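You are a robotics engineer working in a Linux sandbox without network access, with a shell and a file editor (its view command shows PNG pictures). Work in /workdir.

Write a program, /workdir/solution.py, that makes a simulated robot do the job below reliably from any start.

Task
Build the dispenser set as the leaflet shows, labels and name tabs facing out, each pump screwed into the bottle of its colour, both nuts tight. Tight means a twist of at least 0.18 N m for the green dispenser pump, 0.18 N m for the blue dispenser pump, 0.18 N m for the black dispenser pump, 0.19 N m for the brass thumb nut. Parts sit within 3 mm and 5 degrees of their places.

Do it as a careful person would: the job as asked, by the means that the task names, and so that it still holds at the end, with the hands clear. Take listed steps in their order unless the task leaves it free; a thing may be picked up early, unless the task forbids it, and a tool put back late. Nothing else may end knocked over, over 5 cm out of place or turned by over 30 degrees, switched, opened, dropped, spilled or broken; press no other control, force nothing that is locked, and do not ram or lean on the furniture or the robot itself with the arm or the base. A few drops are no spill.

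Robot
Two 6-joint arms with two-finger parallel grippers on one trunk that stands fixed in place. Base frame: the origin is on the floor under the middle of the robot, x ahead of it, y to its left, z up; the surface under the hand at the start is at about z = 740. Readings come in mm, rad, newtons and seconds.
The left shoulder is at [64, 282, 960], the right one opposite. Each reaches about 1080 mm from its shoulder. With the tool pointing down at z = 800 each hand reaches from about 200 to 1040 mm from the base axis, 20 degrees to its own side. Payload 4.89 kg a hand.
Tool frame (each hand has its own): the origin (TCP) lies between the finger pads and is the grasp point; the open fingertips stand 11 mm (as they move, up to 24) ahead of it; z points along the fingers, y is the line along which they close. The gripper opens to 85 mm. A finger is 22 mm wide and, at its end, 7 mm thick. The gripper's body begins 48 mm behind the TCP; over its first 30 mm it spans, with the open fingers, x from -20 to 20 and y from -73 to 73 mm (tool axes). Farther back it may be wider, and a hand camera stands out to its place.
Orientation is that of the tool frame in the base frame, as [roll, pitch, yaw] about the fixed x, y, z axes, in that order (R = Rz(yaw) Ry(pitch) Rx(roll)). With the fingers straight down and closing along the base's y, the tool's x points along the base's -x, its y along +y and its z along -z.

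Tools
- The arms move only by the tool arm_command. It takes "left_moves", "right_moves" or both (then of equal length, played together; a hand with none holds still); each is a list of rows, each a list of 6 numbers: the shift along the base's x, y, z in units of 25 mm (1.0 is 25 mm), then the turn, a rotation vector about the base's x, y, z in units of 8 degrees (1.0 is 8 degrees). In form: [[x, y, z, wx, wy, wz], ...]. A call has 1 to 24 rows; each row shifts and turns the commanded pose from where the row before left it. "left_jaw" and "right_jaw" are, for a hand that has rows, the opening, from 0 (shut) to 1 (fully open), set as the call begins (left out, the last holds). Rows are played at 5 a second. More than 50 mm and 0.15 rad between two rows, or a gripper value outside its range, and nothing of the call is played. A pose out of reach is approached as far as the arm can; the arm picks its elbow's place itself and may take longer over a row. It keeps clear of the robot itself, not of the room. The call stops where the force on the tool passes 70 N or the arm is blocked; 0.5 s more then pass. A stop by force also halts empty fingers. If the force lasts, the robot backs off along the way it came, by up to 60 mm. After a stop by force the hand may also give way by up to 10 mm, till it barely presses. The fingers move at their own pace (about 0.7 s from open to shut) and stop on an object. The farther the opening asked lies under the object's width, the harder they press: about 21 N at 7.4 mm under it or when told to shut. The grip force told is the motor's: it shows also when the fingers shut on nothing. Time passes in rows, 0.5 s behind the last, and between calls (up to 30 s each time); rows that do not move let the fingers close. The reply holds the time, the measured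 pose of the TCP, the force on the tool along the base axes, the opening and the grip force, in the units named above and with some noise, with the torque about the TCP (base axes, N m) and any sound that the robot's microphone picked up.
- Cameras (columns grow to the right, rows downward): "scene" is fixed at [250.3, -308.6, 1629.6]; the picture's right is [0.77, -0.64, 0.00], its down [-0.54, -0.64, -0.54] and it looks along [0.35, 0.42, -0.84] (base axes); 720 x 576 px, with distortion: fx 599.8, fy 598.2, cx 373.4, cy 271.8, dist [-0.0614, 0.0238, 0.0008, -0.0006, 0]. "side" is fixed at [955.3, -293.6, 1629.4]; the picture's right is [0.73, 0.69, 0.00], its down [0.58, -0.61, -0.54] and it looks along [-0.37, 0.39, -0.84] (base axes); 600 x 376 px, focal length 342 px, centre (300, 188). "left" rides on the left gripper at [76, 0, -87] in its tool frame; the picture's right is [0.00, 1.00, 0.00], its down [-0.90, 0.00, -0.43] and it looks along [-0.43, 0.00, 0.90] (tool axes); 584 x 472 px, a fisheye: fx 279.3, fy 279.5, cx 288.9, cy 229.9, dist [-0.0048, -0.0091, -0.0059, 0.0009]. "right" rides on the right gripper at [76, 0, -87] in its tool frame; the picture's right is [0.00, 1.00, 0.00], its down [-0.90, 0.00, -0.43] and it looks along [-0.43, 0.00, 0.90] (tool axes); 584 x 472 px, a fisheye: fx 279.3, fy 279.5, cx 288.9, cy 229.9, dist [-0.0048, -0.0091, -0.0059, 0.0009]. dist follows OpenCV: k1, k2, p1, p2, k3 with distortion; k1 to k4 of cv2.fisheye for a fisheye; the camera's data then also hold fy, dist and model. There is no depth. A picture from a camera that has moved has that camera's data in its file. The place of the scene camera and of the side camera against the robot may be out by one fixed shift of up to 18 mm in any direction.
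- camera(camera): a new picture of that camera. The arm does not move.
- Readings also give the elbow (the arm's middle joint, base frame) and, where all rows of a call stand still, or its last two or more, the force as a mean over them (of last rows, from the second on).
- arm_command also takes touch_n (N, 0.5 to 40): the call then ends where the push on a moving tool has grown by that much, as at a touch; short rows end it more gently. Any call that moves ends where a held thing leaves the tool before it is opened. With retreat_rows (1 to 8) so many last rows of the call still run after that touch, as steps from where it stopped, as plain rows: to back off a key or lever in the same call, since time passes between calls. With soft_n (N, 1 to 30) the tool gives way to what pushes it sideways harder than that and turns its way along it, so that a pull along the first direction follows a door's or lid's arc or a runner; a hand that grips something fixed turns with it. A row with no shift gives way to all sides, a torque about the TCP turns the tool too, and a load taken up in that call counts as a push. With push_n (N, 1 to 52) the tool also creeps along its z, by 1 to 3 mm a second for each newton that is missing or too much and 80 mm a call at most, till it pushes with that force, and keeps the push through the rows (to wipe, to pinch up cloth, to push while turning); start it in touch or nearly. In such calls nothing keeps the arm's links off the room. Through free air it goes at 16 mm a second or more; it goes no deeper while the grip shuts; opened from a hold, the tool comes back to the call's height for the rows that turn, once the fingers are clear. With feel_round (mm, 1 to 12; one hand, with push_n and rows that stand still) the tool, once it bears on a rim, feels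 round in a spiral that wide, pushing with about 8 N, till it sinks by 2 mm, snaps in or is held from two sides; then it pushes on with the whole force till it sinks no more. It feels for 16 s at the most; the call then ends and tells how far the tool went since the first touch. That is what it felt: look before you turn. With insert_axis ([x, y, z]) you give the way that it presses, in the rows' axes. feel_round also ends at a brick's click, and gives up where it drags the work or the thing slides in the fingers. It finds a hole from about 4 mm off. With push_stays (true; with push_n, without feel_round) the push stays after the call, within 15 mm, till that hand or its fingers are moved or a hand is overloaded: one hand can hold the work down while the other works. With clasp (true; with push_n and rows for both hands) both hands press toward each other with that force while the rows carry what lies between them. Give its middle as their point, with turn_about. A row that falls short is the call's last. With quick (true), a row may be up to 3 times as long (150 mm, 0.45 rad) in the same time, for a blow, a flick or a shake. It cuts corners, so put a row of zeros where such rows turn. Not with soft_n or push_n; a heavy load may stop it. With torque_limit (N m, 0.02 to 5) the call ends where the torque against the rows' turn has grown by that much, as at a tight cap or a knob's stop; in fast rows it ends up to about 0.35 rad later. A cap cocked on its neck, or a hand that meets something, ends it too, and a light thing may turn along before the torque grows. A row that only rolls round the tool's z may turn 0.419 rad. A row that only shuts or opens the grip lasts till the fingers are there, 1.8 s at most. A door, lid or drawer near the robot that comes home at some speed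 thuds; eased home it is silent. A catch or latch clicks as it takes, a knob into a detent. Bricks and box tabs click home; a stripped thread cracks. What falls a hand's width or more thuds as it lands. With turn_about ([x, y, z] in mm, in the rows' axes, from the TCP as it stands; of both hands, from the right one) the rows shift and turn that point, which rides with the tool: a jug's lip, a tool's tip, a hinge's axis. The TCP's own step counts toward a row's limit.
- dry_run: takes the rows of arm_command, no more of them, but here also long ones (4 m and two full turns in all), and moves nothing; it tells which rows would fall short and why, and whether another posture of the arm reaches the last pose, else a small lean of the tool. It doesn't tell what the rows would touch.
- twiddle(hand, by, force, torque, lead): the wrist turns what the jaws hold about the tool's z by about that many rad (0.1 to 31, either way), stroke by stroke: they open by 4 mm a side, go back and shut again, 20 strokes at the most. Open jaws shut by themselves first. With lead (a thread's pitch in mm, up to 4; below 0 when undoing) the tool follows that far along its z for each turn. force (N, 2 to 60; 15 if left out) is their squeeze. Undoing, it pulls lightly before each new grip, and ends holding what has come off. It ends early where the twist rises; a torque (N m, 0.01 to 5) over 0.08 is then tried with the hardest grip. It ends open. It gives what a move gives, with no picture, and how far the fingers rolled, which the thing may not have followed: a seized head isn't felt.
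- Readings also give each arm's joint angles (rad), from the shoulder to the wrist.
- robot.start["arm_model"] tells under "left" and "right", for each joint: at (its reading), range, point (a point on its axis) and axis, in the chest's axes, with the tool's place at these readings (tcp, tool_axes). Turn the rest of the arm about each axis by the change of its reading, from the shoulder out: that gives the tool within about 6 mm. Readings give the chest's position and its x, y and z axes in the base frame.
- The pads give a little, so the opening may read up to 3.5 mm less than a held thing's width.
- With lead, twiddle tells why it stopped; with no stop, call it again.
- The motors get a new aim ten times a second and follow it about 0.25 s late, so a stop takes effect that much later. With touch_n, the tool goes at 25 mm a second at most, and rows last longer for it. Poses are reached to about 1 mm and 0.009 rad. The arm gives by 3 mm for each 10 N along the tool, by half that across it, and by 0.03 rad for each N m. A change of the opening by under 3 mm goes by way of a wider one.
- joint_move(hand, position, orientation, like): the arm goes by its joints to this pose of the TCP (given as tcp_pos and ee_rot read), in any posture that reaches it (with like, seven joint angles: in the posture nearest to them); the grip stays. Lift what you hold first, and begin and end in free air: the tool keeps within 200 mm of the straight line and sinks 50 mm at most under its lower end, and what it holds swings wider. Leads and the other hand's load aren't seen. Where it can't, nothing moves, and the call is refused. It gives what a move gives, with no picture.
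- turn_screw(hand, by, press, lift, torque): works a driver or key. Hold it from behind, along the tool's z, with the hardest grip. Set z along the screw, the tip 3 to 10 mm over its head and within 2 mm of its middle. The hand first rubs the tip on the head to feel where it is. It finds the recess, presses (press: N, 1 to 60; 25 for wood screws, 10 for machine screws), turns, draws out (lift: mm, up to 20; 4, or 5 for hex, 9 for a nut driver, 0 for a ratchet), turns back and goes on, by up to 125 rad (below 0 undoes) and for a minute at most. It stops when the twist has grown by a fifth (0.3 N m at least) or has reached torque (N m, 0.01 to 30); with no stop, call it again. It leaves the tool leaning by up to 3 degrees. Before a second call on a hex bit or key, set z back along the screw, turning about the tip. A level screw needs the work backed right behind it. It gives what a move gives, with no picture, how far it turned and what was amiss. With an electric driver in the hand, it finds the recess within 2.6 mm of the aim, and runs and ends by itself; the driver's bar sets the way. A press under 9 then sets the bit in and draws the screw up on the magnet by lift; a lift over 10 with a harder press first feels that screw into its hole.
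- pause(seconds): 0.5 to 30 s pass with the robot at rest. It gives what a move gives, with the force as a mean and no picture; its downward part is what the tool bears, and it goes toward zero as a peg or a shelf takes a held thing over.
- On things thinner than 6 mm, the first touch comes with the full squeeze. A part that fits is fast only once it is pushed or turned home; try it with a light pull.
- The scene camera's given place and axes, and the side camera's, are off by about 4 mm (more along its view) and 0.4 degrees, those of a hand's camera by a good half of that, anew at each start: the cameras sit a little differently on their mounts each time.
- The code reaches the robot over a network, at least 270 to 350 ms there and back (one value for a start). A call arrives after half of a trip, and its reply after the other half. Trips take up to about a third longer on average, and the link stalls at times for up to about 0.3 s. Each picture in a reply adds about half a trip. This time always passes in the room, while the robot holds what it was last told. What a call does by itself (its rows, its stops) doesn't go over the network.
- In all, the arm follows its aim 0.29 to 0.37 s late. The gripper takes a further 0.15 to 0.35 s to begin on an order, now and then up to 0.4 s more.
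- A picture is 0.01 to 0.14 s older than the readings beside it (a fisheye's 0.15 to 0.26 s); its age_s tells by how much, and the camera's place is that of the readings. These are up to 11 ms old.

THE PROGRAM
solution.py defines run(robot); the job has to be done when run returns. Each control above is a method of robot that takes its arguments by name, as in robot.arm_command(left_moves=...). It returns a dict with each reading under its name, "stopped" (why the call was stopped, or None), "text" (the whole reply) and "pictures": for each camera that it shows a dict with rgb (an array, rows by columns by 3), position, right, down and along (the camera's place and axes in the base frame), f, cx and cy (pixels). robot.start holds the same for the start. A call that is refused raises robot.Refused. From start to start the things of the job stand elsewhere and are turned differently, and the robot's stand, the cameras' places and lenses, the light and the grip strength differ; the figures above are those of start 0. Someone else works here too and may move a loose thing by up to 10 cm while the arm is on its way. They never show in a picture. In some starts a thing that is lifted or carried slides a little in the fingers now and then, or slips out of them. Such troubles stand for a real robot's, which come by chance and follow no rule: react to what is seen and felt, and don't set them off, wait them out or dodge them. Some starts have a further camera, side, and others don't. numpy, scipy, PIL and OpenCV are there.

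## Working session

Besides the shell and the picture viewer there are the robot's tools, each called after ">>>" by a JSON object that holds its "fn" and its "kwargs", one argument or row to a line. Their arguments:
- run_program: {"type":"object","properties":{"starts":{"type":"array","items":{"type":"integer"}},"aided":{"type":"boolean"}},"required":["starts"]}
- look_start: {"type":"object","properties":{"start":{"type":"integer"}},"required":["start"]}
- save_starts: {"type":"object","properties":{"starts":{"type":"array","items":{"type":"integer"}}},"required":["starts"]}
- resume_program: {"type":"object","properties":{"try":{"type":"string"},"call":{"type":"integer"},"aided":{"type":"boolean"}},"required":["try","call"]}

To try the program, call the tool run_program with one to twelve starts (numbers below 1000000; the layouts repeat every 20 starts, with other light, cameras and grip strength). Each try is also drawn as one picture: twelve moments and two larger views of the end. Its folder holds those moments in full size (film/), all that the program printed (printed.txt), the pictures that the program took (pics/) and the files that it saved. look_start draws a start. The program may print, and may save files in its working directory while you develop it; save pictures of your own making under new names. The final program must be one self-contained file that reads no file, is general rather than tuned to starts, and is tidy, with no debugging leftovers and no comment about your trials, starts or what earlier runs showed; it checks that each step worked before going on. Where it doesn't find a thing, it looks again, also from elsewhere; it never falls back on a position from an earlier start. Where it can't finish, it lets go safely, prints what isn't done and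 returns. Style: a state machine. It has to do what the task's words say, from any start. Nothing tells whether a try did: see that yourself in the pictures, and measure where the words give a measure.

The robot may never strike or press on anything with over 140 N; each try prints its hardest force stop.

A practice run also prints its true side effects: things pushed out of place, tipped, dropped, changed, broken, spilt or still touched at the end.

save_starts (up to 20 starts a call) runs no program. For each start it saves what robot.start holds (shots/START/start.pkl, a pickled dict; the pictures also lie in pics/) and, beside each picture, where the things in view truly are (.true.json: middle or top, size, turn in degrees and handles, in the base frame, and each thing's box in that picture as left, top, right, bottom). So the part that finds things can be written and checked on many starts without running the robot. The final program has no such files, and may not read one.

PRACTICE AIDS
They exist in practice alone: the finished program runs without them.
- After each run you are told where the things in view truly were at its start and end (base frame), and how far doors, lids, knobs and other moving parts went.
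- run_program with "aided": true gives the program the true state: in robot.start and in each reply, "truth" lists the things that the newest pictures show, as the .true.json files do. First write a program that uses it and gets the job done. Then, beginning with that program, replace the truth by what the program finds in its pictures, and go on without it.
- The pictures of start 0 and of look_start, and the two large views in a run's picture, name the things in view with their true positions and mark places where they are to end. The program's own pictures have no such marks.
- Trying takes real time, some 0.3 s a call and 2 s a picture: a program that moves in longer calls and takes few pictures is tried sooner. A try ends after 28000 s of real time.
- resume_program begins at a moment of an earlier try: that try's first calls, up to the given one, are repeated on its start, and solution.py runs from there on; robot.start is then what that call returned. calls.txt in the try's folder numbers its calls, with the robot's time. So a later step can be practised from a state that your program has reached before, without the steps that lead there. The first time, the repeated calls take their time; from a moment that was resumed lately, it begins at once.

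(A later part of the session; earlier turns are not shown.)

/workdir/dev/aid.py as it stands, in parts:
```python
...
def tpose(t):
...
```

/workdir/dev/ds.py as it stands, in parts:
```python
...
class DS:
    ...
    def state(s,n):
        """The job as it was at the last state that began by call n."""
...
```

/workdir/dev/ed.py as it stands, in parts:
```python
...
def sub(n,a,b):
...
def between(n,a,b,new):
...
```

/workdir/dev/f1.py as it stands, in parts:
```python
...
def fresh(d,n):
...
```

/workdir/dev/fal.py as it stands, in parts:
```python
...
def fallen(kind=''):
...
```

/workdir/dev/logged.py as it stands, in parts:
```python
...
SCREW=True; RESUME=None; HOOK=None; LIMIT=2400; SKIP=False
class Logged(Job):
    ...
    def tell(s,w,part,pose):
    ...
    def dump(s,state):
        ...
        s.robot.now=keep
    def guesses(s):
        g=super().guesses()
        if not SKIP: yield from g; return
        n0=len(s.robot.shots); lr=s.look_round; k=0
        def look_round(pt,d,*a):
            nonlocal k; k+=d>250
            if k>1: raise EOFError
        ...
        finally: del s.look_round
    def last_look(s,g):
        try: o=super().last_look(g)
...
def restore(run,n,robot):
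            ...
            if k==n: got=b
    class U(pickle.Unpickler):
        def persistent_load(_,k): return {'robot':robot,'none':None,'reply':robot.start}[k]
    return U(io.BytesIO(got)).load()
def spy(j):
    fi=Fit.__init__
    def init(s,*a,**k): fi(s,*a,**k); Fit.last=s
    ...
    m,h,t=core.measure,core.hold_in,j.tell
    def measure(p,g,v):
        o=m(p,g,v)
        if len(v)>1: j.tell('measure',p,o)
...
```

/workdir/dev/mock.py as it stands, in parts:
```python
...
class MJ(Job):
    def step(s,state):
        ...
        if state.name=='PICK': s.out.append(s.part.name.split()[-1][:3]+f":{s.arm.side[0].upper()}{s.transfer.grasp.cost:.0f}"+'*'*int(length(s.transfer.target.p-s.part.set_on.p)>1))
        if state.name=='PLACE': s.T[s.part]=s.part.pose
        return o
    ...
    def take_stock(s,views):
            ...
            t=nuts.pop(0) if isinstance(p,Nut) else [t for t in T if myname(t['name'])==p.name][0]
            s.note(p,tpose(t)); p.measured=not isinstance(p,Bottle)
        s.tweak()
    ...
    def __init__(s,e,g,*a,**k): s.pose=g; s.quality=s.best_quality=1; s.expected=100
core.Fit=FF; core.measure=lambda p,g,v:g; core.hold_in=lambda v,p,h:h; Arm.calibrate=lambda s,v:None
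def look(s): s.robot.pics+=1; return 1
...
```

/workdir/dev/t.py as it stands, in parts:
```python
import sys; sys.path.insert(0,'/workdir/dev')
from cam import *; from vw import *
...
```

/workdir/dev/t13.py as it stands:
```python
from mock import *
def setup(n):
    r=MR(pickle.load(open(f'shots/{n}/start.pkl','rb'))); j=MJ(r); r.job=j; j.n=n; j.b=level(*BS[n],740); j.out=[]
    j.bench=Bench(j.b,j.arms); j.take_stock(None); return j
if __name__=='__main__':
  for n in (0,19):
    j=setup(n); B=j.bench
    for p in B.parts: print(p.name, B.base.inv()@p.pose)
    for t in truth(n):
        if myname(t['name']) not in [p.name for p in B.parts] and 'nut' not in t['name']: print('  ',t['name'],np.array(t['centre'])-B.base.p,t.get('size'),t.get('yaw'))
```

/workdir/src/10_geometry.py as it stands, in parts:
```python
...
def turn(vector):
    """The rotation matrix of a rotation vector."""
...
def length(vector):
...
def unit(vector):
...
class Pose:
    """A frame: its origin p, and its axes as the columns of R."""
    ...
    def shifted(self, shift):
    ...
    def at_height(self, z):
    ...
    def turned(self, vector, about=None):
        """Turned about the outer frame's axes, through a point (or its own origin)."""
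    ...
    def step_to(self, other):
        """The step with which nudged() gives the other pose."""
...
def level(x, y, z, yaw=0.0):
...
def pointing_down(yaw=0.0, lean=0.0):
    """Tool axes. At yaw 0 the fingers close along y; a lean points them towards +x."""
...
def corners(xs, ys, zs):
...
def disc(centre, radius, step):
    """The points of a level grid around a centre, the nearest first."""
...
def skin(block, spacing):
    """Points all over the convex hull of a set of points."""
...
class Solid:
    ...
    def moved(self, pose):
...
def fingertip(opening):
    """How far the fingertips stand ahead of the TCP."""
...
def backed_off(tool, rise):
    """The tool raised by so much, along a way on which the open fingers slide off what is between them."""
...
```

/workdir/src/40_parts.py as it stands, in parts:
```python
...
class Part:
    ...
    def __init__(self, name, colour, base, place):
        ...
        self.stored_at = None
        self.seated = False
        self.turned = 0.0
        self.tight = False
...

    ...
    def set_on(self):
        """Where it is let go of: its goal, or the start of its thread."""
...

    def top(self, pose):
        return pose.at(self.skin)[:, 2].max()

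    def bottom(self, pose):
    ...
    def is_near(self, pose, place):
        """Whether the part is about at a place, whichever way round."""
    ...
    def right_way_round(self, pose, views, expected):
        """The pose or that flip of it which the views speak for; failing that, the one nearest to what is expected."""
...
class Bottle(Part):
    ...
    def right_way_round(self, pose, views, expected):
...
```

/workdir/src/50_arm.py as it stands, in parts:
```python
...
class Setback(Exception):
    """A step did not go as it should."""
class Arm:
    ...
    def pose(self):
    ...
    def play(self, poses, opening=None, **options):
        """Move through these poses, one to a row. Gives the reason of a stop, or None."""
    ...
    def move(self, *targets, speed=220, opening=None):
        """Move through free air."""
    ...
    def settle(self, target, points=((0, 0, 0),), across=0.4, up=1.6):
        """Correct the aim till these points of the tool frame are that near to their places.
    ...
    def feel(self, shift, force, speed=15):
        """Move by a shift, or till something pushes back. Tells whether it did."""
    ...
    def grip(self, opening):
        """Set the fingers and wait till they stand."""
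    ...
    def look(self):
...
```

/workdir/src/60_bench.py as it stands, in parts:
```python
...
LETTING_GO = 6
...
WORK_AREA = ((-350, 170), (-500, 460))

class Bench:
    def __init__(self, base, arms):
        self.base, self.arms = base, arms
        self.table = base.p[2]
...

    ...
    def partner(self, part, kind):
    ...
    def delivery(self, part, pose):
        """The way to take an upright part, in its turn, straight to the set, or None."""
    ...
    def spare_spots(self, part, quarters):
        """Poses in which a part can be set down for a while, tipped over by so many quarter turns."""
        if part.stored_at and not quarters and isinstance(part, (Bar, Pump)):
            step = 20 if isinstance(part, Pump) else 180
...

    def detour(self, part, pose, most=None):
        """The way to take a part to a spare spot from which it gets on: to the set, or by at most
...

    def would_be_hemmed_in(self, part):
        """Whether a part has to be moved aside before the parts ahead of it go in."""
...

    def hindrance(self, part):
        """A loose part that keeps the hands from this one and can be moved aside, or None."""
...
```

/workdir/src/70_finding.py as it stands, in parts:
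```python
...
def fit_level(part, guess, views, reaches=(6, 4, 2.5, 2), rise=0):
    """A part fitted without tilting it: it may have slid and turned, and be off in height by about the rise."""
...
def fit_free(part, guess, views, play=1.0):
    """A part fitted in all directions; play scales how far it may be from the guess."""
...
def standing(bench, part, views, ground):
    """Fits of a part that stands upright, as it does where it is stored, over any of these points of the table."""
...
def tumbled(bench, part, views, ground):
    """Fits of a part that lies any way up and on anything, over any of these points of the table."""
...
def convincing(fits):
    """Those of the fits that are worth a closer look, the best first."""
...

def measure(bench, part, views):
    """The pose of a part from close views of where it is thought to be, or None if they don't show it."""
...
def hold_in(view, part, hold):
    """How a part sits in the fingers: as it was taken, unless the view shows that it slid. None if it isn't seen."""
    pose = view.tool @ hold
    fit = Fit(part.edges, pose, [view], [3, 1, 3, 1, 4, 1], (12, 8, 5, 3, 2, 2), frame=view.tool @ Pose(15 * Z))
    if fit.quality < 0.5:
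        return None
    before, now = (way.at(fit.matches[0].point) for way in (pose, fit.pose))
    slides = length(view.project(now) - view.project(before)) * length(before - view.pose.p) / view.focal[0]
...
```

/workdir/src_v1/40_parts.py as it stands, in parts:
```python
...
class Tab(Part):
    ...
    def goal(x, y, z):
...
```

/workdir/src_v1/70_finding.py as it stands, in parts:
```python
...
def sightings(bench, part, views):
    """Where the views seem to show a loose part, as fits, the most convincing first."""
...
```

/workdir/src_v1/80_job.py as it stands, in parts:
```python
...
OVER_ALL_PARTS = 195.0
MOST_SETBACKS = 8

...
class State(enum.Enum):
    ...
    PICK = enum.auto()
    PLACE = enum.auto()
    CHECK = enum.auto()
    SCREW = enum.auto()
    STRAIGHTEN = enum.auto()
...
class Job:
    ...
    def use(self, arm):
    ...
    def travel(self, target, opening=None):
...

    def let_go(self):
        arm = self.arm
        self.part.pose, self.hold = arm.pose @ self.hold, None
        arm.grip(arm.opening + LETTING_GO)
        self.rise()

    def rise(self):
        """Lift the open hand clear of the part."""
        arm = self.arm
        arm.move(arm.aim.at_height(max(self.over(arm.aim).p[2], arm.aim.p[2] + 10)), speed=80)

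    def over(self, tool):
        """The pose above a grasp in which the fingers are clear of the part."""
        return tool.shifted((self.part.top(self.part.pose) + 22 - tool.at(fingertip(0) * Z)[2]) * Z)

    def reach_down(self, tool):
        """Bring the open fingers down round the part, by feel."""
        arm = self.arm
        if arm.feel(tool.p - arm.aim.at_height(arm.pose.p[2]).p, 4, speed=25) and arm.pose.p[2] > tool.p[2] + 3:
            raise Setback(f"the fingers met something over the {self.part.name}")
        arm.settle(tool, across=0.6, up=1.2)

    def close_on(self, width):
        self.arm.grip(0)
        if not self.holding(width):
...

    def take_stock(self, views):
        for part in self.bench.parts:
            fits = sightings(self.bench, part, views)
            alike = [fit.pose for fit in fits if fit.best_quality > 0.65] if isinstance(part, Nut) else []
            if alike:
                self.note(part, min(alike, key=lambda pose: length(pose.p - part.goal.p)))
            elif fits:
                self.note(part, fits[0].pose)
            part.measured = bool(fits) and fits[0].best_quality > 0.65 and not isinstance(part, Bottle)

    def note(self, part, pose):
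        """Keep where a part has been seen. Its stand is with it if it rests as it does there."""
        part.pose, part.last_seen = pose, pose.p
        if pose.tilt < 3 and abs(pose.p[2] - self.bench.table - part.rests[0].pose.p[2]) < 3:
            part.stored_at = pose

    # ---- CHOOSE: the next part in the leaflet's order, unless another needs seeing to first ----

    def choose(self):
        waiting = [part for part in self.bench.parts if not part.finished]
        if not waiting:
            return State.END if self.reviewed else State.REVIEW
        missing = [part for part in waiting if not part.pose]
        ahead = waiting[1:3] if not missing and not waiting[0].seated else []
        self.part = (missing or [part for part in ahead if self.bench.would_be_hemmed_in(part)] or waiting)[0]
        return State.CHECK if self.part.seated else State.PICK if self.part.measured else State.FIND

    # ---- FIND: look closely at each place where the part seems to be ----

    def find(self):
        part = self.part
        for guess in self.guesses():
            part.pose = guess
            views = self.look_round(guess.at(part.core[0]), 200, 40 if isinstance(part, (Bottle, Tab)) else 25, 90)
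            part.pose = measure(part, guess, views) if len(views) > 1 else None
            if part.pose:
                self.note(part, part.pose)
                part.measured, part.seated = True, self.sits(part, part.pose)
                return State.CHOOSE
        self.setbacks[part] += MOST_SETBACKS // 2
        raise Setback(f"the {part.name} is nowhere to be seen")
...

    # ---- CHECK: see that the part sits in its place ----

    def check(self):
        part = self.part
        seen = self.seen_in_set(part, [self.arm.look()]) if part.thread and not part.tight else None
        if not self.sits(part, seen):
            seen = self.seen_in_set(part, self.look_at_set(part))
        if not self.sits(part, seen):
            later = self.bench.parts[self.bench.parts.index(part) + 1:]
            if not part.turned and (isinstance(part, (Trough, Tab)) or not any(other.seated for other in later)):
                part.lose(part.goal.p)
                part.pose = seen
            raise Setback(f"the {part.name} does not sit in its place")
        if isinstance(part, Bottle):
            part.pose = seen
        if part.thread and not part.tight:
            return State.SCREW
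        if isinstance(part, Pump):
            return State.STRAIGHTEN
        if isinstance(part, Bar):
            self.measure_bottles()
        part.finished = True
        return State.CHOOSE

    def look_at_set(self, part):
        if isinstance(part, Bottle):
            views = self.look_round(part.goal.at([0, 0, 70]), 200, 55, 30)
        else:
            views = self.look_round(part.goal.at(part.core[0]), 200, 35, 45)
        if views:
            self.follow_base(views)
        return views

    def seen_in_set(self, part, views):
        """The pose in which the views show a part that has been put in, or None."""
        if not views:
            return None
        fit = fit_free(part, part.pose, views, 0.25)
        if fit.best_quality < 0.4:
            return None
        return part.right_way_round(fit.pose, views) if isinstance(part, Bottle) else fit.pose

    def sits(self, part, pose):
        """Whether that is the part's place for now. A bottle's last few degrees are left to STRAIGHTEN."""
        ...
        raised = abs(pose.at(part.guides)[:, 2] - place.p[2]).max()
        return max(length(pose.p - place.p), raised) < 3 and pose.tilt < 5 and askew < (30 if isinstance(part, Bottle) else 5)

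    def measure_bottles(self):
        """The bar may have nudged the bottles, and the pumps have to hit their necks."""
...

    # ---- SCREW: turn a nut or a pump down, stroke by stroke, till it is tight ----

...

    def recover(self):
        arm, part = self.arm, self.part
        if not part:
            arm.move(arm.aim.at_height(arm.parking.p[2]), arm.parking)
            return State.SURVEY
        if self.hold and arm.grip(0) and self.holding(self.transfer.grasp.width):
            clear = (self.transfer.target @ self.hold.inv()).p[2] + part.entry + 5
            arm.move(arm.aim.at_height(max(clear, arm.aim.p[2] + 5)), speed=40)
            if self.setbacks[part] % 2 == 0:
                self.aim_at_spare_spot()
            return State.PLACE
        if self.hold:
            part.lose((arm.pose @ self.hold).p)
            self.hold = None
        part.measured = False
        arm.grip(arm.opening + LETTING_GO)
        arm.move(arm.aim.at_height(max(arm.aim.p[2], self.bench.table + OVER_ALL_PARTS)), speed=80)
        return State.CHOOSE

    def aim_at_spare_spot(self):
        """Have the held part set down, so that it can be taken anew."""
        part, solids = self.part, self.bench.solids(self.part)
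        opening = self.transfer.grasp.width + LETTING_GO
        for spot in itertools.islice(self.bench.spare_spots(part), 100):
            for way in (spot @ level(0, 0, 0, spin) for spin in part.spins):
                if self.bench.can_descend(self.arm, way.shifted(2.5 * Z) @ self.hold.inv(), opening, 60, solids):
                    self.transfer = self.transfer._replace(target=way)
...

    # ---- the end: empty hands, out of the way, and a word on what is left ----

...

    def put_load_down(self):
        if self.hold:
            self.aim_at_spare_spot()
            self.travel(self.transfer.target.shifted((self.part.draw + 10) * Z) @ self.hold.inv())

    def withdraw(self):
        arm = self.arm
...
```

```bash
cd /workdir && cat dev/ed.py && cat > /tmp/e.py <<'EOF'
import sys; sys.path.insert(0,'/workdir/dev')
from ed import *
sub(80,'''MOST_SETBACKS = 8''','''MOST_SETBACKS = 10''')
sub(80,'''    PLACE = enum.auto()
''','''    PLACE = enum.auto()
    SET_DOWN = enum.auto()
''')
between(80,'    def let_go(self):','    def close_on(self, width):','''    def let_go(self):
        arm, part = self.arm, self.part
        part.pose, self.hold = arm.pose @ self.hold, None
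        part.last_seen = part.pose.at(part.core)
        arm.grip(arm.opening + LETTING_GO)
        self.rise()

    def rise(self):
        """Lift the open hand clear of the part."""
        self.arm.move(self.over(self.arm.aim), speed=80)

    def over(self, tool, gap=22):
        """The pose above a grasp in which the fingers are clear of the part."""
        rise = self.part.top(self.part.pose) + gap - tool.at(fingertip(0) * Z)[2]
        return backed_off(tool, max(rise, gap / 2))

    def reach_down(self, tool):
        """Bring the open fingers down round the part, by feel."""
        arm = self.arm
        if arm.feel(tool.p - arm.aim.at_height(arm.pose.p[2]).p, 4, speed=25) and arm.pose.p[2] > tool.p[2] + 3:
            raise Setback(f"the fingers met something over the {self.part.name}")
        arm.settle(tool, across=0.6, up=1.2)

''')
between(80,'    def take_stock(self, views):','    # ---- CHECK: see','''    def take_stock(self, views):
        bench = self.bench
        for part in bench.parts:
            ground = bench.base.at(corners(*(np.arange(*span, part.grain) for span in WORK_AREA), [0]))
            fits = convincing(standing(bench, part, views, ground))
            sure = [fit.pose for fit in fits if fit.best_quality > 0.65]
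            if sure and isinstance(part, Nut):
                part.seen_at(min(sure, key=lambda pose: length(pose.p - part.goal.p)))
            elif fits:
                part.seen_at(fits[0].pose)
            part.measured = bool(sure) and not isinstance(part, Bottle)

    # ---- CHOOSE: the next part in the leaflet's order, unless another needs seeing to first ----

    def choose(self):
        waiting = [part for part in self.bench.parts if not part.finished]
        if not waiting:
            return State.END if self.reviewed else State.REVIEW
        first = [part for part in waiting if not part.pose] or [part for part in waiting if part.in_the_way]
        if not first and not waiting[0].seated:
            first = [part for part in waiting[1:3] if self.bench.would_be_hemmed_in(part)]
        self.part = (first or waiting)[0]
        return State.CHECK if self.part.seated else State.PICK if self.part.measured else State.FIND

    # ---- FIND: look closely at each place where the part seems to be ----

    def find(self):
        part = self.part
        for guess in self.guesses():
            part.pose = guess
            from_the_side = isinstance(part, (Bottle, Tab)) and guess.tilt < 45
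            views = self.look_round(guess.at(part.core), 200, 40 if from_the_side else 25, 90)
            part.pose = measure(self.bench, part, views) if len(views) > 1 else None
            if part.pose:
                part.seen_at(part.pose)
                part.measured, part.seated = True, self.sits(part, part.pose)
                return State.CHOOSE
        self.setbacks[part] += MOST_SETBACKS // 3
        raise Setback(f"the {part.name} is nowhere to be seen")

    def guesses(self):
        """Where the part is thought to be, then what is seen near its last place, then further off."""
        part, bench = self.part, self.bench
        if part.pose:
            yield part.pose
        spots = [bench.base.at([x, y, 0]) for x, y in SEARCH_SPOTS]
        if part.last_seen is not None:
            last = np.r_[part.last_seen[:2], bench.table]
            spots = [last] + sorted(spots, key=lambda spot: length(spot - last))
        for spot in spots:
            views = self.look_round(spot + 40 * Z, 280, 35 if isinstance(part, Bottle) else 22, 70)
            if len(views) > 1:
                yield from sightings(bench, part, views, disc(spot, 200, part.grain))

    # ---- PICK: look again from just above the part, take it and lift it out ----

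    def pick(self):
        part, bench = self.part, self.bench
        its_turn = all(other.finished for other in bench.parts[:bench.parts.index(part)])
        part.in_the_way = False
        self.transfer = (its_turn and bench.delivery(part, part.pose)) or bench.detour(part, part.pose)
        if not self.transfer:
            bench.mark_hindrance(part)
            raise Setback(f"no hand can take the {part.name}")
        arm, grasp, part.pose, target, _ = self.transfer
        self.use(arm)
        in_the_set = length(part.pose.at(part.middle) - part.set_on.at(part.middle)) < 15
        if in_the_set:
            self.travel(self.over(part.pose @ grasp.pose), grasp.opening)
        else:
            part.pose = self.last_look(grasp)
        tool = part.pose @ grasp.pose
        arm.move(self.over(tool, 10), speed=60)
        self.reach_down(tool)
        self.close_on(grasp.width)
        self.hold = grasp.pose.inv().shifted(arm.pose.step_to(tool)[:3] * [1, 0, 1])
        part.taken, part.measured = True, False
        arm.move(arm.aim.shifted(part.lift * Z), speed=60)
        return State.PLACE if part.is_near(target, part.set_on) else State.SET_DOWN

    def last_look(self, grasp):
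        """Go over the part and give its pose as seen from there. A standing bottle's band only shows aslant."""
        part, arm = self.part, self.arm
        over = self.over(part.pose @ grasp.pose)
        if isinstance(part, Bottle) and part.pose.tilt < 3:
            aslant = over.R[2, 0] < 0.05
            self.travel(over if aslant else self.over(Pose(part.pose.p, pointing_down(over.yaw + 180))), grasp.opening)
            fit = Fit(part.edges, part.pose, [arm.look()], [3, 3, 0, 0, 0, 0])
            if fit.quality > 0.3 and length(fit.pose.p - part.pose.p) < 3:
                self.travel(over)
                return part.pose
        else:
            self.travel(over, grasp.opening)
            fit = fit_level(part, part.pose, [arm.look()], (10, 7, 4, 2.5, 2))
            if fit.quality > max(0.78 - 0.1 * self.setbacks[part], 0.4) and part.is_near(fit.pose, part.pose):
                return fit.pose
        raise Setback(f"the {part.name} is not where it was")

    # ---- PLACE: carry the part to its place in the set, feel it in and let go ----

    def place(self):
        part = self.part
        target = self.follow_base([self.carry()]) @ self.transfer.target
        if isinstance(part, Pump):
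            target = Pose(np.r_[self.bench.partner(part, Bottle).pose.at(84 * Z)[:2], target.p[2]], target.R)
        if isinstance(part, Trough):
            self.lay_in(target @ self.hold.inv())
        else:
            self.insert(target @ self.hold.inv())
        self.let_go()
        part.pose, part.seated, part.turned = target, True, 0.0
        return State.CHECK

    def carry(self):
        """Bring the part over its target and see how it sits in the fingers. Gives that view."""
        part = self.part
        self.travel(self.transfer.target.shifted(max(part.lift, 50) * Z) @ self.hold.inv())
        view = self.arm.look()
        self.hold = hold_in(view, part, self.hold)
        return view

    def lower(self, height, force, speed=15):
        """Lower the hand to a height, or till its load touches something. Gives the height it got to."""
        self.arm.feel((height - self.arm.aim.p[2]) * Z, force, speed)
        if not self.holding(self.transfer.grasp.width):
            raise Setback(f"the {self.part.name} has slipped out")
        return self.arm.pose.p[2]

    def insert(self, seat):
        """Lower the hand to its seat. Where the part catches on a rim, lift it and try just beside."""
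        part, arm, floor = self.part, self.arm, seat.p[2]
        arm.move(seat.shifted(part.entry * Z), speed=60)
        if isinstance(part, Pump) and self.lower(floor + 14, 3, speed=25) > floor + 20:
            raise Setback(f"the tube of the {part.name} does not go in")
        untried = disc(np.zeros(3), 2.6, 0.6)
        for attempt in range(12):
            spot = seat.shifted(untried[0]).at_height(arm.aim.p[2] + 4 * (attempt > 0))
            if attempt:
                arm.move(arm.aim.at_height(spot.p[2]), spot, speed=40)
            arm.settle(spot, self.hold.at(part.guides))
            caught = self.lower(floor - 8, 6) > floor + part.sunk
            tried = (arm.pose.p - seat.p) * [1, 1, 0]
            if caught and attempt % 4 == 0 and not isinstance(part, (Pump, Trough)):
                arm.play([arm.aim] * 3, push_n=8, feel_round=3, insert_axis=[0, 0, -1])
            if arm.pose.p[2] < floor + part.sunk:
                return
            untried = untried[1:][length(untried[1:] - tried) > 1.0]
            if not len(untried):
                break
        raise Setback(f"the {part.name} does not go in")

    def lay_in(self, seat):
        """The trough is held by one end. That end goes in first; drawn to its wall and wagged, the other follows."""
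        arm, inward = self.arm, unit(((seat @ self.hold).p - seat.p) * [1, 1, 0])
        self.insert(seat.shifted(1.5 * inward))
        arm.play([arm.aim.shifted(-back * inward).turned(angle * Z)
                  for back, angle in np.repeat([(3, 0), (2, 1.2), (2, -1.2), (2, 0)], 3, axis=0)])

    # ---- SET_DOWN: put the part on a spare spot, to be taken anew from there ----

    def set_down(self):
        part, target = self.part, self.transfer.target
        self.carry()
        seat = target @ self.hold.inv()
        racked = isinstance(part, Pump) and part.is_near(target, part.stored_at)
        if (racked and not self.find_rack_hole(seat)) or self.lower(seat.p[2] - 10, 4, speed=25) > seat.p[2] + 12:
            self.bench.strays += [solid.moved(target) for solid in part.solids]
            raise Setback(f"the {part.name} can't be set down here")
        self.bench.strays.clear()
        self.let_go()
        return State.FIND

    def find_rack_hole(self, seat):
        """Get the tube of a pump, which may hang askew, into its rack. Tells whether it went in."""
        arm, above = self.arm, seat.shifted(self.part.entry * Z)
        for shift in disc(np.zeros(3), 13, 6):
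            arm.move(arm.aim.at_height(above.p[2] - 10), above.shifted(shift - 10 * Z), speed=60)
            if self.lower(seat.p[2] + 40, 3, speed=25) < seat.p[2] + 48:
                arm.move(seat.at_height(arm.aim.p[2]).shifted(0.4 * shift), speed=40)
                arm.feel(seat.p + 14 * Z - arm.aim.p, 4)
                return True
        return False

''')
between(80,'    def check(self):','    def sits(self','''    def check(self):
        part = self.part
        seen = self.seen_in_set(part, [self.arm.look()]) if part.thread and not part.tight else None
        if not self.sits(part, seen):
            seen = self.seen_in_set(part, self.look_at_set(part))
        if not self.sits(part, seen):
            later = self.bench.parts[self.bench.parts.index(part) + 1:]
            if not part.turned and (isinstance(part, (Trough, Tab)) or not any(other.seated for other in later)):
                part.pose, part.seated = seen, False
            raise Setback(f"the {part.name} does not sit in its place")
        if isinstance(part, Bottle):
            part.pose = seen
        if part.thread and not part.tight:
            return State.SCREW
        if isinstance(part, Pump):
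            return State.STRAIGHTEN
        if isinstance(part, Bar):
            self.measure_bottles()
        part.finished = True
        return State.CHOOSE

    def look_at_set(self, part):
        if isinstance(part, Bottle):
            views = self.look_round(part.goal.at([0, 0, 70]), 200, 55, 30)
        else:
            views = self.look_round(part.goal.at(part.core), 200, 35, 45)
        if views:
            self.follow_base(views)
        return views

    def seen_in_set(self, part, views):
        """The pose in which the views show a part that has been put in, or None."""
        if not views:
            return None
        fit = fit_free(part, part.pose, views, 0.25)
        if fit.best_quality < 0.4:
            return None
        return part.right_way_round(fit.pose, views, part.pose) if isinstance(part, (Bottle, Tab)) else fit.pose

''')
sub(80,'''        return max(length(pose.p - place.p), raised) < 3 and pose.tilt < 5 and askew < (30 if isinstance(part, Bottle) else 5)
''','''        leeway = 30 if isinstance(part, Bottle) else 5
        return max(length(pose.p - place.p), raised) < 3 and pose.tilt < 5 and askew < leeway
''')
between(80,'    def recover(self):','    # ---- the end','''    def recover(self):
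        arm, part = self.arm, self.part
        if not part:
            arm.move(arm.aim.at_height(arm.parking.p[2]), arm.parking)
            return State.SURVEY
        if self.hold and arm.grip(0) and self.holding(self.transfer.grasp.width):
            clear = (self.transfer.target @ self.hold.inv()).p[2] + part.lift
            arm.move(arm.aim.at_height(max(clear, arm.aim.p[2] + 5)), speed=40)
            self.aim_at_spare_spot()
            return State.PLACE if part.is_near(self.transfer.target, part.set_on) else State.SET_DOWN
        if self.hold:
            part.pose, part.last_seen, self.hold = None, (arm.pose @ self.hold).at(part.core), None
        part.measured = False
        arm.grip(arm.opening + LETTING_GO)
        arm.move(backed_off(arm.aim, max(self.bench.table + OVER_ALL_PARTS - arm.aim.p[2], 0)), speed=80)
        if arm.fell_short:
            self.travel(arm.parking)
        return State.CHOOSE

    def aim_at_spare_spot(self):
        """Have the held part set down, if there is a spot for it."""
        take = self.transfer._replace(grasp=self.transfer.grasp._replace(pose=self.hold.inv()))
        most = max(quarter_turns(take.target), 1)
        self.transfer = self.bench.stopover(self.part, [take], most) or self.transfer

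''')
between(80,'    def put_load_down(self):','    def withdraw(self):','''    def put_load_down(self):
        if self.hold and self.recover() is State.SET_DOWN:
            self.set_down()

''')
between(60,'    def detour(self','    def would_be_hemmed_in','''    def stopover(self, part, takes, most):
        """The way, with one of these takes, to a spare spot from which the part gets on: to the set, or by
        at most so many quarter turns to its feet. None if there is none."""
        solids = self.solids(part)
        for quarters in range(most + 1) if takes else ():
            for spot in itertools.islice(self.spare_spots(part, quarters), 96 if quarters else 40):
                transfer = self.transfer(part, takes, spot, solids)
                if transfer and (self.detour(part, spot, quarters - 1) if quarters else self.delivery(part, spot)):
                    return transfer
        return None

    def detour(self, part, pose, most=None):
        """The way to take a part from a pose to a stopover, or None."""
        most = quarter_turns(pose) if most is None else most
        takes = (list(self.takes(part, pose, grasps, self.solids(part))) for grasps in (part.grasps, part.rescues))
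        return self.stopover(part, next(takes), most) or self.stopover(part, next(takes), most)

''')
s=open('/workdir/src/60_bench.py').read(); i=s.index('    def hindrance(')
s=s[:i]+'''    def mark_hindrance(self, part):
        """See whether a loose part that can be moved aside keeps the hands from this one."""
        for other in self.parts:
            if other is not part and other.pose and not other.seated and length(other.pose.p - part.pose.p) < 200:
                takes = self.takes(part, part.pose, part.grasps + part.rescues, self.solids(part, other))
                if any(takes) and self.detour(other, other.pose):
                    other.in_the_way = True
                    return


'''
s=s.replace('''

class Bench:''','''

def quarter_turns(pose):
    """How often a part has to be tipped to get on its feet."""
    return int((pose.tilt + 70) // 90)


class Bench:''')
open('/workdir/src/60_bench.py','w').write(s)
sub(60,'if part.stored_at and not quarters and isinstance(part, (Bar, Pump)):','if part.stored_at and not quarters and not self.strays and isinstance(part, (Bar, Pump)):')
sub(40,'''        self.seated = False
''','''        self.in_the_way = False
        self.taken = False
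        self.seated = False
''')
sub(40,'''    def top(self, pose):''','''    def seen_at(self, pose):
        """Keep where it has been seen. Till it is first taken, its stand is with it."""
        self.pose, self.last_seen = pose, pose.at(self.core)
        if not self.taken and pose.tilt < 3 and abs(pose.p[2] - self.table - self.heights[0]) < 3:
            self.stored_at = pose

    def top(self, pose):''')
sub(70,'''def measure(bench''','''def sightings(bench, part, views, ground):
    """A few poses, all different, in which the views seem to show a part over these points of the table."""
    poses = []
    for fit in convincing(standing(bench, part, views, ground) + tumbled(bench, part, views, ground)):
        if all(length(fit.pose.at(part.core) - pose.at(part.core)) > 30 for pose in poses):
            poses.append(fit.pose)
    return poses[:3]


def measure(bench''')
sub(70,'''unless the view shows that it slid. None if it isn't seen."""''','''unless the view shows that it slid."""''')
sub(70,'''    if fit.quality < 0.5:
        return None
    before''','''    if fit.quality < 0.5:
        return hold
    before''')
EOF
python3 /tmp/e.py && wc -l src/80_job.py
```

```text
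import glob
def F(n): return glob.glob(f'/workdir/src/{n}*')[0] if isinstance(n,int) else '/workdir/'+n
def sub(n,a,b):
    f=F(n); s=open(f).read(); assert a in s,(f,a); open(f,'w').write(s.replace(a,b))
def between(n,a,b,new):
    f=F(n); s=open(f).read(); i=s.index(a); j=s.index(b,i+1) if b else len(s); open(f,'w').write(s[:i]+new+s[j:])
590 src/80_job.py
```

```bash
cd /workdir && cat > /tmp/e.py <<'EOF'
import sys; sys.path.insert(0,'/workdir/dev')
from ed import *
between(80,'    def set_down(self):','    # ---- CHECK: see','''    def set_down(self):
        part, target = self.part, self.transfer.target
        self.carry()
        seat = target @ self.hold.inv()
        if isinstance(part, Pump) and part.is_near(target, part.stored_at):
            arrived = self.feed_into_rack(seat)
        else:
            arrived = self.lower(seat.p[2] - 10, 4, speed=25) < seat.p[2] + 12
        if not arrived:
            self.bench.strays += [solid.moved(target) for solid in part.solids]
            raise Setback(f"the {part.name} can't be set down here")
        self.bench.strays.clear()
        self.let_go()
        if self.setbacks[part]:
            self.measure_set()
        return State.FIND

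    def feed_into_rack(self, seat):
        """Get the tube of a pump, which may hang askew, into its rack. Tells whether it went in."""
        arm = self.arm
        for shift in disc(117 * Z, 13, 6):
            start = seat.shifted(shift)
            arm.move(arm.aim.at_height(start.p[2]), start, speed=60)
            arm.feel(-1.08 * shift, 3, speed=25)
            if arm.pose.p[2] < seat.p[2] + 48:
                return True
        return False

''')
sub(80,'''        target = self.follow_base([self.carry()]) @ self.transfer.target
''','''        target = self.follow_base([self.carry()]) @ self.transfer.target
        self.transfer = self.transfer._replace(target=target)
''')
sub(80,'self.measure_bottles()','self.measure_set()')
between(80,'    def measure_bottles(self):','    # ---- SCREW','''    def measure_set(self):
        """See where the base and the bottles are after a nudge: the pumps have to hit their necks."""
        bottles = [part for part in self.bench.parts if isinstance(part, Bottle)]
        views = self.look_at_set(bottles[1])
        for bottle in bottles:
            seen = bottle.seated and self.seen_in_set(bottle, views)
            if self.sits(bottle, seen):
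                bottle.pose = seen

''')
sub(80,'''        arm.move(backed_off(arm.aim, max(self.bench.table + OVER_ALL_PARTS - arm.aim.p[2], 0)), speed=80)
        if arm.fell_short:
            self.travel(arm.parking)
''','''        arm.move(backed_off(arm.aim, 40), speed=80)
        self.travel(arm.parking)
''')
sub('dev/mock.py',"core.measure=lambda p,g,v:g;","core.measure=lambda b,p,v:p.pose;")
sub('dev/mock.py',"s.note(p,tpose(t))","p.seen_at(tpose(t))")
sub('dev/mock.py',"if state.name=='PLACE'","if state.name in('PLACE','SET_DOWN')")
sub('dev/logged.py','''    def measure(p,g,v):
        o=m(p,g,v)''','''    def measure(b,p,v):
        o=m(b,p,v)''')
between('dev/logged.py','    def guesses(s):','    def last_look(s,g):','''    def guesses(s):
        for g in super().guesses(): s.tell('guess',s.part,g); yield g
    def close_on(s,w):
        if s.robot.tag.startswith('PICK'): t=s.transfer; s.robot.note('  TRANSFER',t.arm.side,'w',t.grasp.width,'tool',t.source@t.grasp.pose,'to',t.target,'tool',t.target@t.grasp.pose)
        super().close_on(w)
''')
EOF
python3 /tmp/e.py && export OMP_NUM_THREADS=1 OPENBLAS_NUM_THREADS=1 PYTHONPATH=/workdir/dev && (timeout 550 python3 dev/mock.py 0 1 2 3 4 5 7 9 > /tmp/m1.txt 2>&1 & timeout 550 python3 dev/mock.py 10 11 12 13 14 16 17 19 > /tmp/m2.txt 2>&1; wait; cat /tmp/m1.txt /tmp/m2.txt | grep -v "is built")
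```

```text
Traceback (most recent call last):
  File "/workdir/dev/mock.py", line 2, in <module>
    from plan20 import *
  File "/workdir/dev/plan20.py", line 1, in <module>
    from t10 import *
  File "/workdir/dev/t10.py", line 1, in <module>
    from core import *
  File "/workdir/dev/core.py", line 2, in <module>
    for _f in sorted(glob.glob('/workdir/src/*.py')): exec(compile(open(_f).read(),_f,'exec'))
                                                      ~~~~^^^^^^^^^^^^^^^^^^^^^^^^^^^^^^^^^^^^
  File "/workdir/src/10_geometry.py", line 6, in <module>
    import cv2
ModuleNotFoundError: No module named 'cv2'
Traceback (most recent call last):
  File "/workdir/dev/mock.py", line 2, in <module>
    from plan20 import *
  File "/workdir/dev/plan20.py", line 1, in <module>
    from t10 import *
  File "/workdir/dev/t10.py", line 1, in <module>
    from core import *
  File "/workdir/dev/core.py", line 2, in <module>
    for _f in sorted(glob.glob('/workdir/src/*.py')): exec(compile(open(_f).read(),_f,'exec'))
                                                      ~~~~^^^^^^^^^^^^^^^^^^^^^^^^^^^^^^^^^^^^
  File "/workdir/src/10_geometry.py", line 6, in <module>
    import cv2
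ModuleNotFoundError: No module named 'cv2'
```

```bash
cd /workdir && export OMP_NUM_THREADS=1 OPENBLAS_NUM_THREADS=1 && (timeout 550 python3 dev/mock.py 0 1 2 3 4 5 7 9 > /tmp/m1.txt 2>&1 & timeout 550 python3 dev/mock.py 10 11 12 13 14 16 17 19 > /tmp/m2.txt 2>&1; wait; cat /tmp/m1.txt /tmp/m2.txt | grep -v "is built")
```

```text
   SLOW CHOOSE blue bottle 8
0 bot:L2 bot:L2 nut:R7* bot:L2 bar:R0 nut:L0 nut:R0 pum:R0 pum:R0 pum:R12 tro:R0 tab:L15 tab:L15 tab:L15 408 3376 117 24s
1 bot:L2 bot:L2 bot:R2 bar:L0 nut:L0 nut:L0 pum:R0 pum:R0 pum:R0 tro:L0 tab:L15 tab:L15 tab:L15 390 3080 112 13s
2 bot:L2 bot:L2 bot:L2 bar:L0 nut:L0 nut:R0 pum:R0 pum:R0 pum:R12 tro:R0 tab:L15 tab:L15 tab:L15 391 3156 112 12s
3 bot:L2 bot:L2 bot:L2 bar:L0 nut:L0 nut:R0 pum:R12 pum:L0 pum:R32 tro:L0 tab:L15 tab:L15 tab:L15 390 3111 112 12s
4 bot:L2 bot:L2 bot:L2 bar:R0 nut:L0 nut:R0 pum:L0 pum:L0 pum:L0 tro:L0 tab:L15 tab:L15 tab:L15 392 3102 112 12s
5 bot:L2 bot:L2 bot:L2 bar:R0 nut:L0 nut:R0 pum:R0 pum:L0 pum:R0 tro:R0 tab:L15 tab:L15 tab:L15 391 3169 112 13s
7 bot:L2* bot:R2 bot:R2 bot:L2 bar:R0 nut:R0 nut:R0 pum:R0 pum:R0 pum:R0 tro:R0 tab:R15 tab:L15 tab:L15 408 3315 117 15s
9 bot:L2 bot:L2 bot:L2 bar:R0 nut:L0 nut:L0 pum:R0 pum:L0 pum:R0 tro:L0 tab:L15 tab:L15 tab:L15 392 3151 112 17s
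10 bot:L2 bot:L2 bot:L2 bar:L0 nut:L0 nut:L0 pum:R0 pum:R0 pum:R12 tro:L0 tab:L15 tab:L15 tab:L15 391 3076 112 14s
11 bot:R2 bot:L2 bot:R2 bar:L0 nut:R0 nut:L0 pum:R0 pum:R0 pum:R0 tro:L0 tab:L15 tab:L15 tab:L15 397 3213 112 16s
12 bot:R10 bot:L14 bot:L2 bar:R0 nut:R14 nut:R0 pum:R0 pum:R12 pum:R22 tro:R0 tab:R15 tab:L15 tab:L15 399 3289 112 13s
13 bot:L2 bot:L2 bot:L2 bar:R0 nut:L0 nut:L0 pum:R0 pum:L0 pum:R0 tro:L0 tab:L15 tab:L15 tab:L15 393 3149 112 18s
14 bot:L2 bot:L2 bot:L2 bar:L0 nut:R7 nut:R0 pum:R0 pum:R0 pum:R0 tro:L0 tab:R15 tab:L15 tab:L15 393 3110 112 13s
16 bot:L2 bot:L2 bot:L2 bar:L0 nut:L0 nut:R0 pum:R0 pum:R0 pum:R0 tro:L0 tab:L15 tab:L15 tab:L15 390 3067 112 13s
17 bot:L2 bot:L2 bot:L2 bar:L0 nut:L0 nut:R0 pum:R0 pum:L12 pum:R22 tro:R0 tab:L15 tab:L15 tab:L15 394 3189 112 14s
19 bot:L12 bot:L2 bot:L2 bar:R0 nut:R0 nut:R0 pum:R0 pum:R0 pum:R0 tro:R0 tab:R15 tab:L15 tab:L15 387 3079 112 13s
```

```bash
cd /workdir && export OMP_NUM_THREADS=1 OPENBLAS_NUM_THREADS=1 && cat > dev/f2.py <<'EOF'
from f1 import *
out=[]
for kind in sys.argv[1:]:
  for d,name,vs,T in fallen(kind):
    b=fresh(d,vs[0].P['n']); p=next(q for q in b.parts if q.name==name); c=np.array(T['centre']); p.pose=None; p.taken=True
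    for q in b.parts:
        if q.finished and not q.seated: q.pose=None
    t0=time.time(); g=sightings(b,p,vs,disc(np.r_[c[:2],b.table],70,p.grain)); pose=None
    if g: p.pose=g[0]; pose=measure(b,p,vs)
    t1=time.time(); mid=(p.skin.min(0)+p.skin.max(0))/2*Z if not isinstance(p,Pump) else -44*Z
    s=''
    if pose:
        p.pose=q=pose; s=f'{length(pose.at(mid)-c):.0f} t{pose.tilt:.0f}:'
        for k in range(4):
            if b.delivery(p,q): s+=' OK'; break
            tr=b.detour(p,q)
            if not tr: s+=' NONE'; break
            s+=f' {tr.arm.side[0]}w{tr.grasp.width:.0f}l{180-(tr.source@tr.grasp.pose).tilt:.0f}>t{tr.target.tilt:.0f}l{180-(tr.target@tr.grasp.pose).tilt:.0f}'; p.pose=q=tr.target
        out.append((d.run,vs[0].P['n'],name,pose))
    print(d.run[9:],name.replace('name ',''),(c-b.base.p).round().astype(int).tolist(),T['tilt'],'|',s,f'{t1-t0:.0f}+{time.time()-t1:.0f}s',flush=True)
pickle.dump(out,open(f'/tmp/fallen_{sys.argv[1]}.pkl','wb'))
EOF
(timeout 570 python3 dev/f2.py pump bar trough > /tmp/m1.txt 2>&1 & timeout 570 python3 dev/f2.py bottle nut tab > /tmp/m2.txt 2>&1; wait; cat /tmp/m1.txt /tmp/m2.txt | dev/cl)
```

```text
Traceback most recent call last:
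 File "/workdir/dev/f2.py",line 5,in <module>
 b=freshd,vs[0].P['n']; p=nextq for q in b.parts if q.name==name; c=np.T['centre']; p.pose=None; p.taken=True
 File "/workdir/dev/f1.py",line 3,in fresh
 j=d.staten; b=Benchj.bench.base,j.arms
 File "/workdir/dev/ds.py",line 30,in state
 st,v=logged.restores.run,maxk for k in ks if k<=n,R; j=Job.__new__Job; varsj.updatev; return j
 ~~~~~~~~~~~~~~^^^^^^^^^^^^^^^^^^^^^^^^^^^^^^^^^^^^
 File "/workdir/dev/logged.py",line 64,in restore
 return Uio.BytesIOgot.load
 ~~~~~~~~~~~~~~~~~~~~~~~^^
TypeError: Transfer.__new__ missing 1 required positional argument: 'cost'
Traceback most recent call last:
 File "/workdir/dev/f2.py",line 5,in <module>
 b=freshd,vs[0].P['n']; p=nextq for q in b.parts if q.name==name; c=np.T['centre']; p.pose=None; p.taken=True
 File "/workdir/dev/f1.py",line 3,in fresh
 j=d.staten; b=Benchj.bench.base,j.arms
 File "/workdir/dev/ds.py",line 30,in state
 st,v=logged.restores.run,maxk for k in ks if k<=n,R; j=Job.__new__Job; varsj.updatev; return j
 ~~~~~~~~~~~~~~^^^^^^^^^^^^^^^^^^^^^^^^^^^^^^^^^^^^
 File "/workdir/dev/logged.py",line 64,in restore
 return Uio.BytesIOgot.load
 ~~~~~~~~~~~~~~~~~~~~~~~^^
TypeError: Transfer.__new__ missing 1 required positional argument: 'cost'
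```

```bash
cd /workdir && export OMP_NUM_THREADS=1 OPENBLAS_NUM_THREADS=1 && cat > /tmp/e.py <<'EOF'
import sys; sys.path.insert(0,'/workdir/dev')
from ed import *
sub('dev/logged.py','''    class U(pickle.Unpickler):
''','''    class U(pickle.Unpickler):
        def find_class(s,m,n):
            if run<'017' and n in('Transfer','Rest'): return type(n,(),{'__new__':lambda c,*a: object.__new__(c)})
            return super().find_class(m,n)
''')
EOF
python3 /tmp/e.py
(timeout 570 python3 dev/f2.py pump bar trough > /tmp/m1.txt 2>&1 & timeout 570 python3 dev/f2.py bottle nut tab > /tmp/m2.txt 2>&1; wait; cat /tmp/m1.txt /tmp/m2.txt | dev/cl)
```

```text
301 black pump [43,-237,14] 90 | 2 t90: NONE 5+15s
301 blue pump [-71,-154,18] 93 | 2 t94: NONE 4+25s
301 green pump [36,-256,14] 90 | 3 t90: NONE 4+14s
303 black pump [-40,-261,15] 90 | 2 t90: NONE 5+1s
303 blue pump [-133,-265,72] 0 | 1 t0: OK 5+1s
301 green bottle [-20,76,51] 90 | 2 t90: lw49l30>t90l30 lw49l30>t0l60 OK 4+5s
303 black bottle [-119,335,65] 0 | 1 t0: OK 4+0s
305 black bottle [-86,226,65] 0 | 1 t0: OK 4+1s
307 green bottle [-110,315,64] 0 | 1 t0: OK 3+1s
309 black bottle [-82,197,65] 0 | 1 t0: OK 4+1s
311 green bottle [-156,243,65] 0 | 1 t0: OK 3+1s
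313 blue bottle [-66,329,64] 0 | 0 t0: OK 3+0s
209 green bottle [-51,286,19] 90 | 1 t90: rw49l31>t0l60 OK 3+3s
301 left nut [-170,-229,7] 0 | 1 t0: OK 2+1s
301 right nut [-265,-331,12] 90 | 2 t90: rw27l3>t90l0 rw27l45>t0l45 OK 3+6s
303 left nut [-245,-172,8] 0 | 1 t0: OK 3+1s
303 right nut [-211,-229,8] 0 | 1 t0: OK 3+2s
305 left nut [0,-72,14] 0 | 1+0s
305 right nut [-224,-162,8] 0 | 1 t0: OK 2+1s
307 left nut [-20,-246,12] 0 | 3+0s
307 right nut [-142,-400,7] 180 | 1 t180: rw27l45>t90l45 rw27l45>t0l45 OK 3+8s
309 left nut [-45,-27,39] 90 | 1 t90: lw27l20>t90l20 lw27l62>t0l28 OK 3+5s
309 right nut [-21,-125,40] 180 | 1 t180: NONE 3+3s
311 left nut [-159,-123,11] 37 | 0 t41: rw27l21>t0l28 OK 3+5s
311 right nut [-267,-186,8] 0 | 1 t0: OK 3+1s
313 left nut [-49,-203,7] 0 | 1 t0: OK 3+3s
313 right nut [-57,-172,7] 180 | 32 t0: OK 3+3s
300 left nut [-238,163,7] 0 | 0 t0: OK 3+1s
301 black tab [-175,215,28] 180 | 2 t180: lw54l45>t90l45 lw54l45>t0l45 OK 4+1s
301 blue tab [-144,208,19] 0 | 1 t0: OK 4+0s
301 green tab [-182,216,19] 13 | 2 t19: lw54l4>t0l15 OK 4+0s
303 blue tab [-107,89,15] 0 | 1 t180: lw54l45>t90l45 lw54l45>t0l45 OK 4+1s
303 green tab [-193,189,29] 0 | 1 t0: OK 4+0s
307 blue tab [-157,163,2] 90 | 0 t90: rw54l45>t90l45 rw54l45>t0l45 OK 5+1s
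307 green tab [-203,323,14] 180 | 1 t180: rw54l45>t90l45 rw54l45>t0l45 OK 4+1s
311 black tab [-231,129,12] 93 | 1 t90: NONE 4+0s
311 blue tab [-197,184,29] 0 | 1 t0: OK 4+0s
311 green tab [-124,106,15] 0 | 1 t0: lw54l15>t0l15 OK 3+0s
313 black tab [-194,206,28] 0 | 2 t0: OK 4+0s
313 blue tab [-98,115,14] 0 | 0 t0: lw54l45>t0l45 OK 3+0s
313 green tab [-129,141,2] 90 | 1 t90: NONE 4+0s
```

```bash
cd /workdir && export OMP_NUM_THREADS=1 OPENBLAS_NUM_THREADS=1 && cat > dev/p1.py <<'EOF'
from t13 import *
import cProfile,pstats
n=int(sys.argv[1]); j=setup(n); B=j.bench
for p in B.parts[:6]: p.pose=p.goal; p.seated=p.finished=True
for p in B.parts[6:]: print(p.name,B.base.inv()@p.pose)
p=B.parts[6]; p.taken=True
for yaw in range(0,360,45):
  for tip in (90,-90):
    q=level(-150,-100,0,yaw)@Pose(R=turn(tip*X))@Pose(30*Z); q=B.base@q.shifted(-p.bottom(q)*Z); p.pose=q
    t=time.time(); tk=list(B.takes(p,q,p.rescues,B.solids(p))); t1=time.time()
    tr=B.stopover(p,tk,0)
    print(yaw,tip,len(tk),tr and (tr.arm.side,tr.grasp.width,tr.source@tr.grasp.pose,tr.target.yaw),f'{t1-t:.1f} {time.time()-t1:.1f}',flush=True)
print([(round(s.yaw),bool(B.delivery(p,s))) for s in B.spare_spots(p,0)])
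EOF
timeout 300 python3 dev/p1.py 1 | dev/cl
```

```text
black pump [-75,-327,115] yaw -89 tilt 0
blue pump [-145,-328,115] yaw -89 tilt 0
green pump [-5,-326,115] yaw -89 tilt 0
drip trough [-252,-3,0] yaw -91 tilt 0
black name tab [-223,227,5] yaw -104 tilt 0
blue name tab [-146,208,5] yaw -104 tilt 0
green name tab [-184,218,5] yaw -104 tilt 0
0 90 16 None 0.7 0
0 -90 16 None 0.6 0
45 90 6 None 0.4 0
45 -90 3 None 0.4 0
90 90 11 None 0.5 0
90 -90 10 None 0.5 0
135 90 8 None 0.5 0
135 -90 4 None 0.5 0
180 90 16 None 0.6 0
180 -90 16 None 0.6 0
225 90 3 None 0.4 0
225 -90 6 None 0.4 0
270 90 10 None 0.5 0
270 -90 11 None 0.6 0
315 90 4 None 0.5 0
315 -90 8 None 0.5 0
[-89,True,-109,True,-69,True,-129,True,-49,True,-149,True,-29,True,-169,True,-9,True,171,True,11,True,151,True,31,True,131,True,51,True,111,True,71,True,91,True]
```

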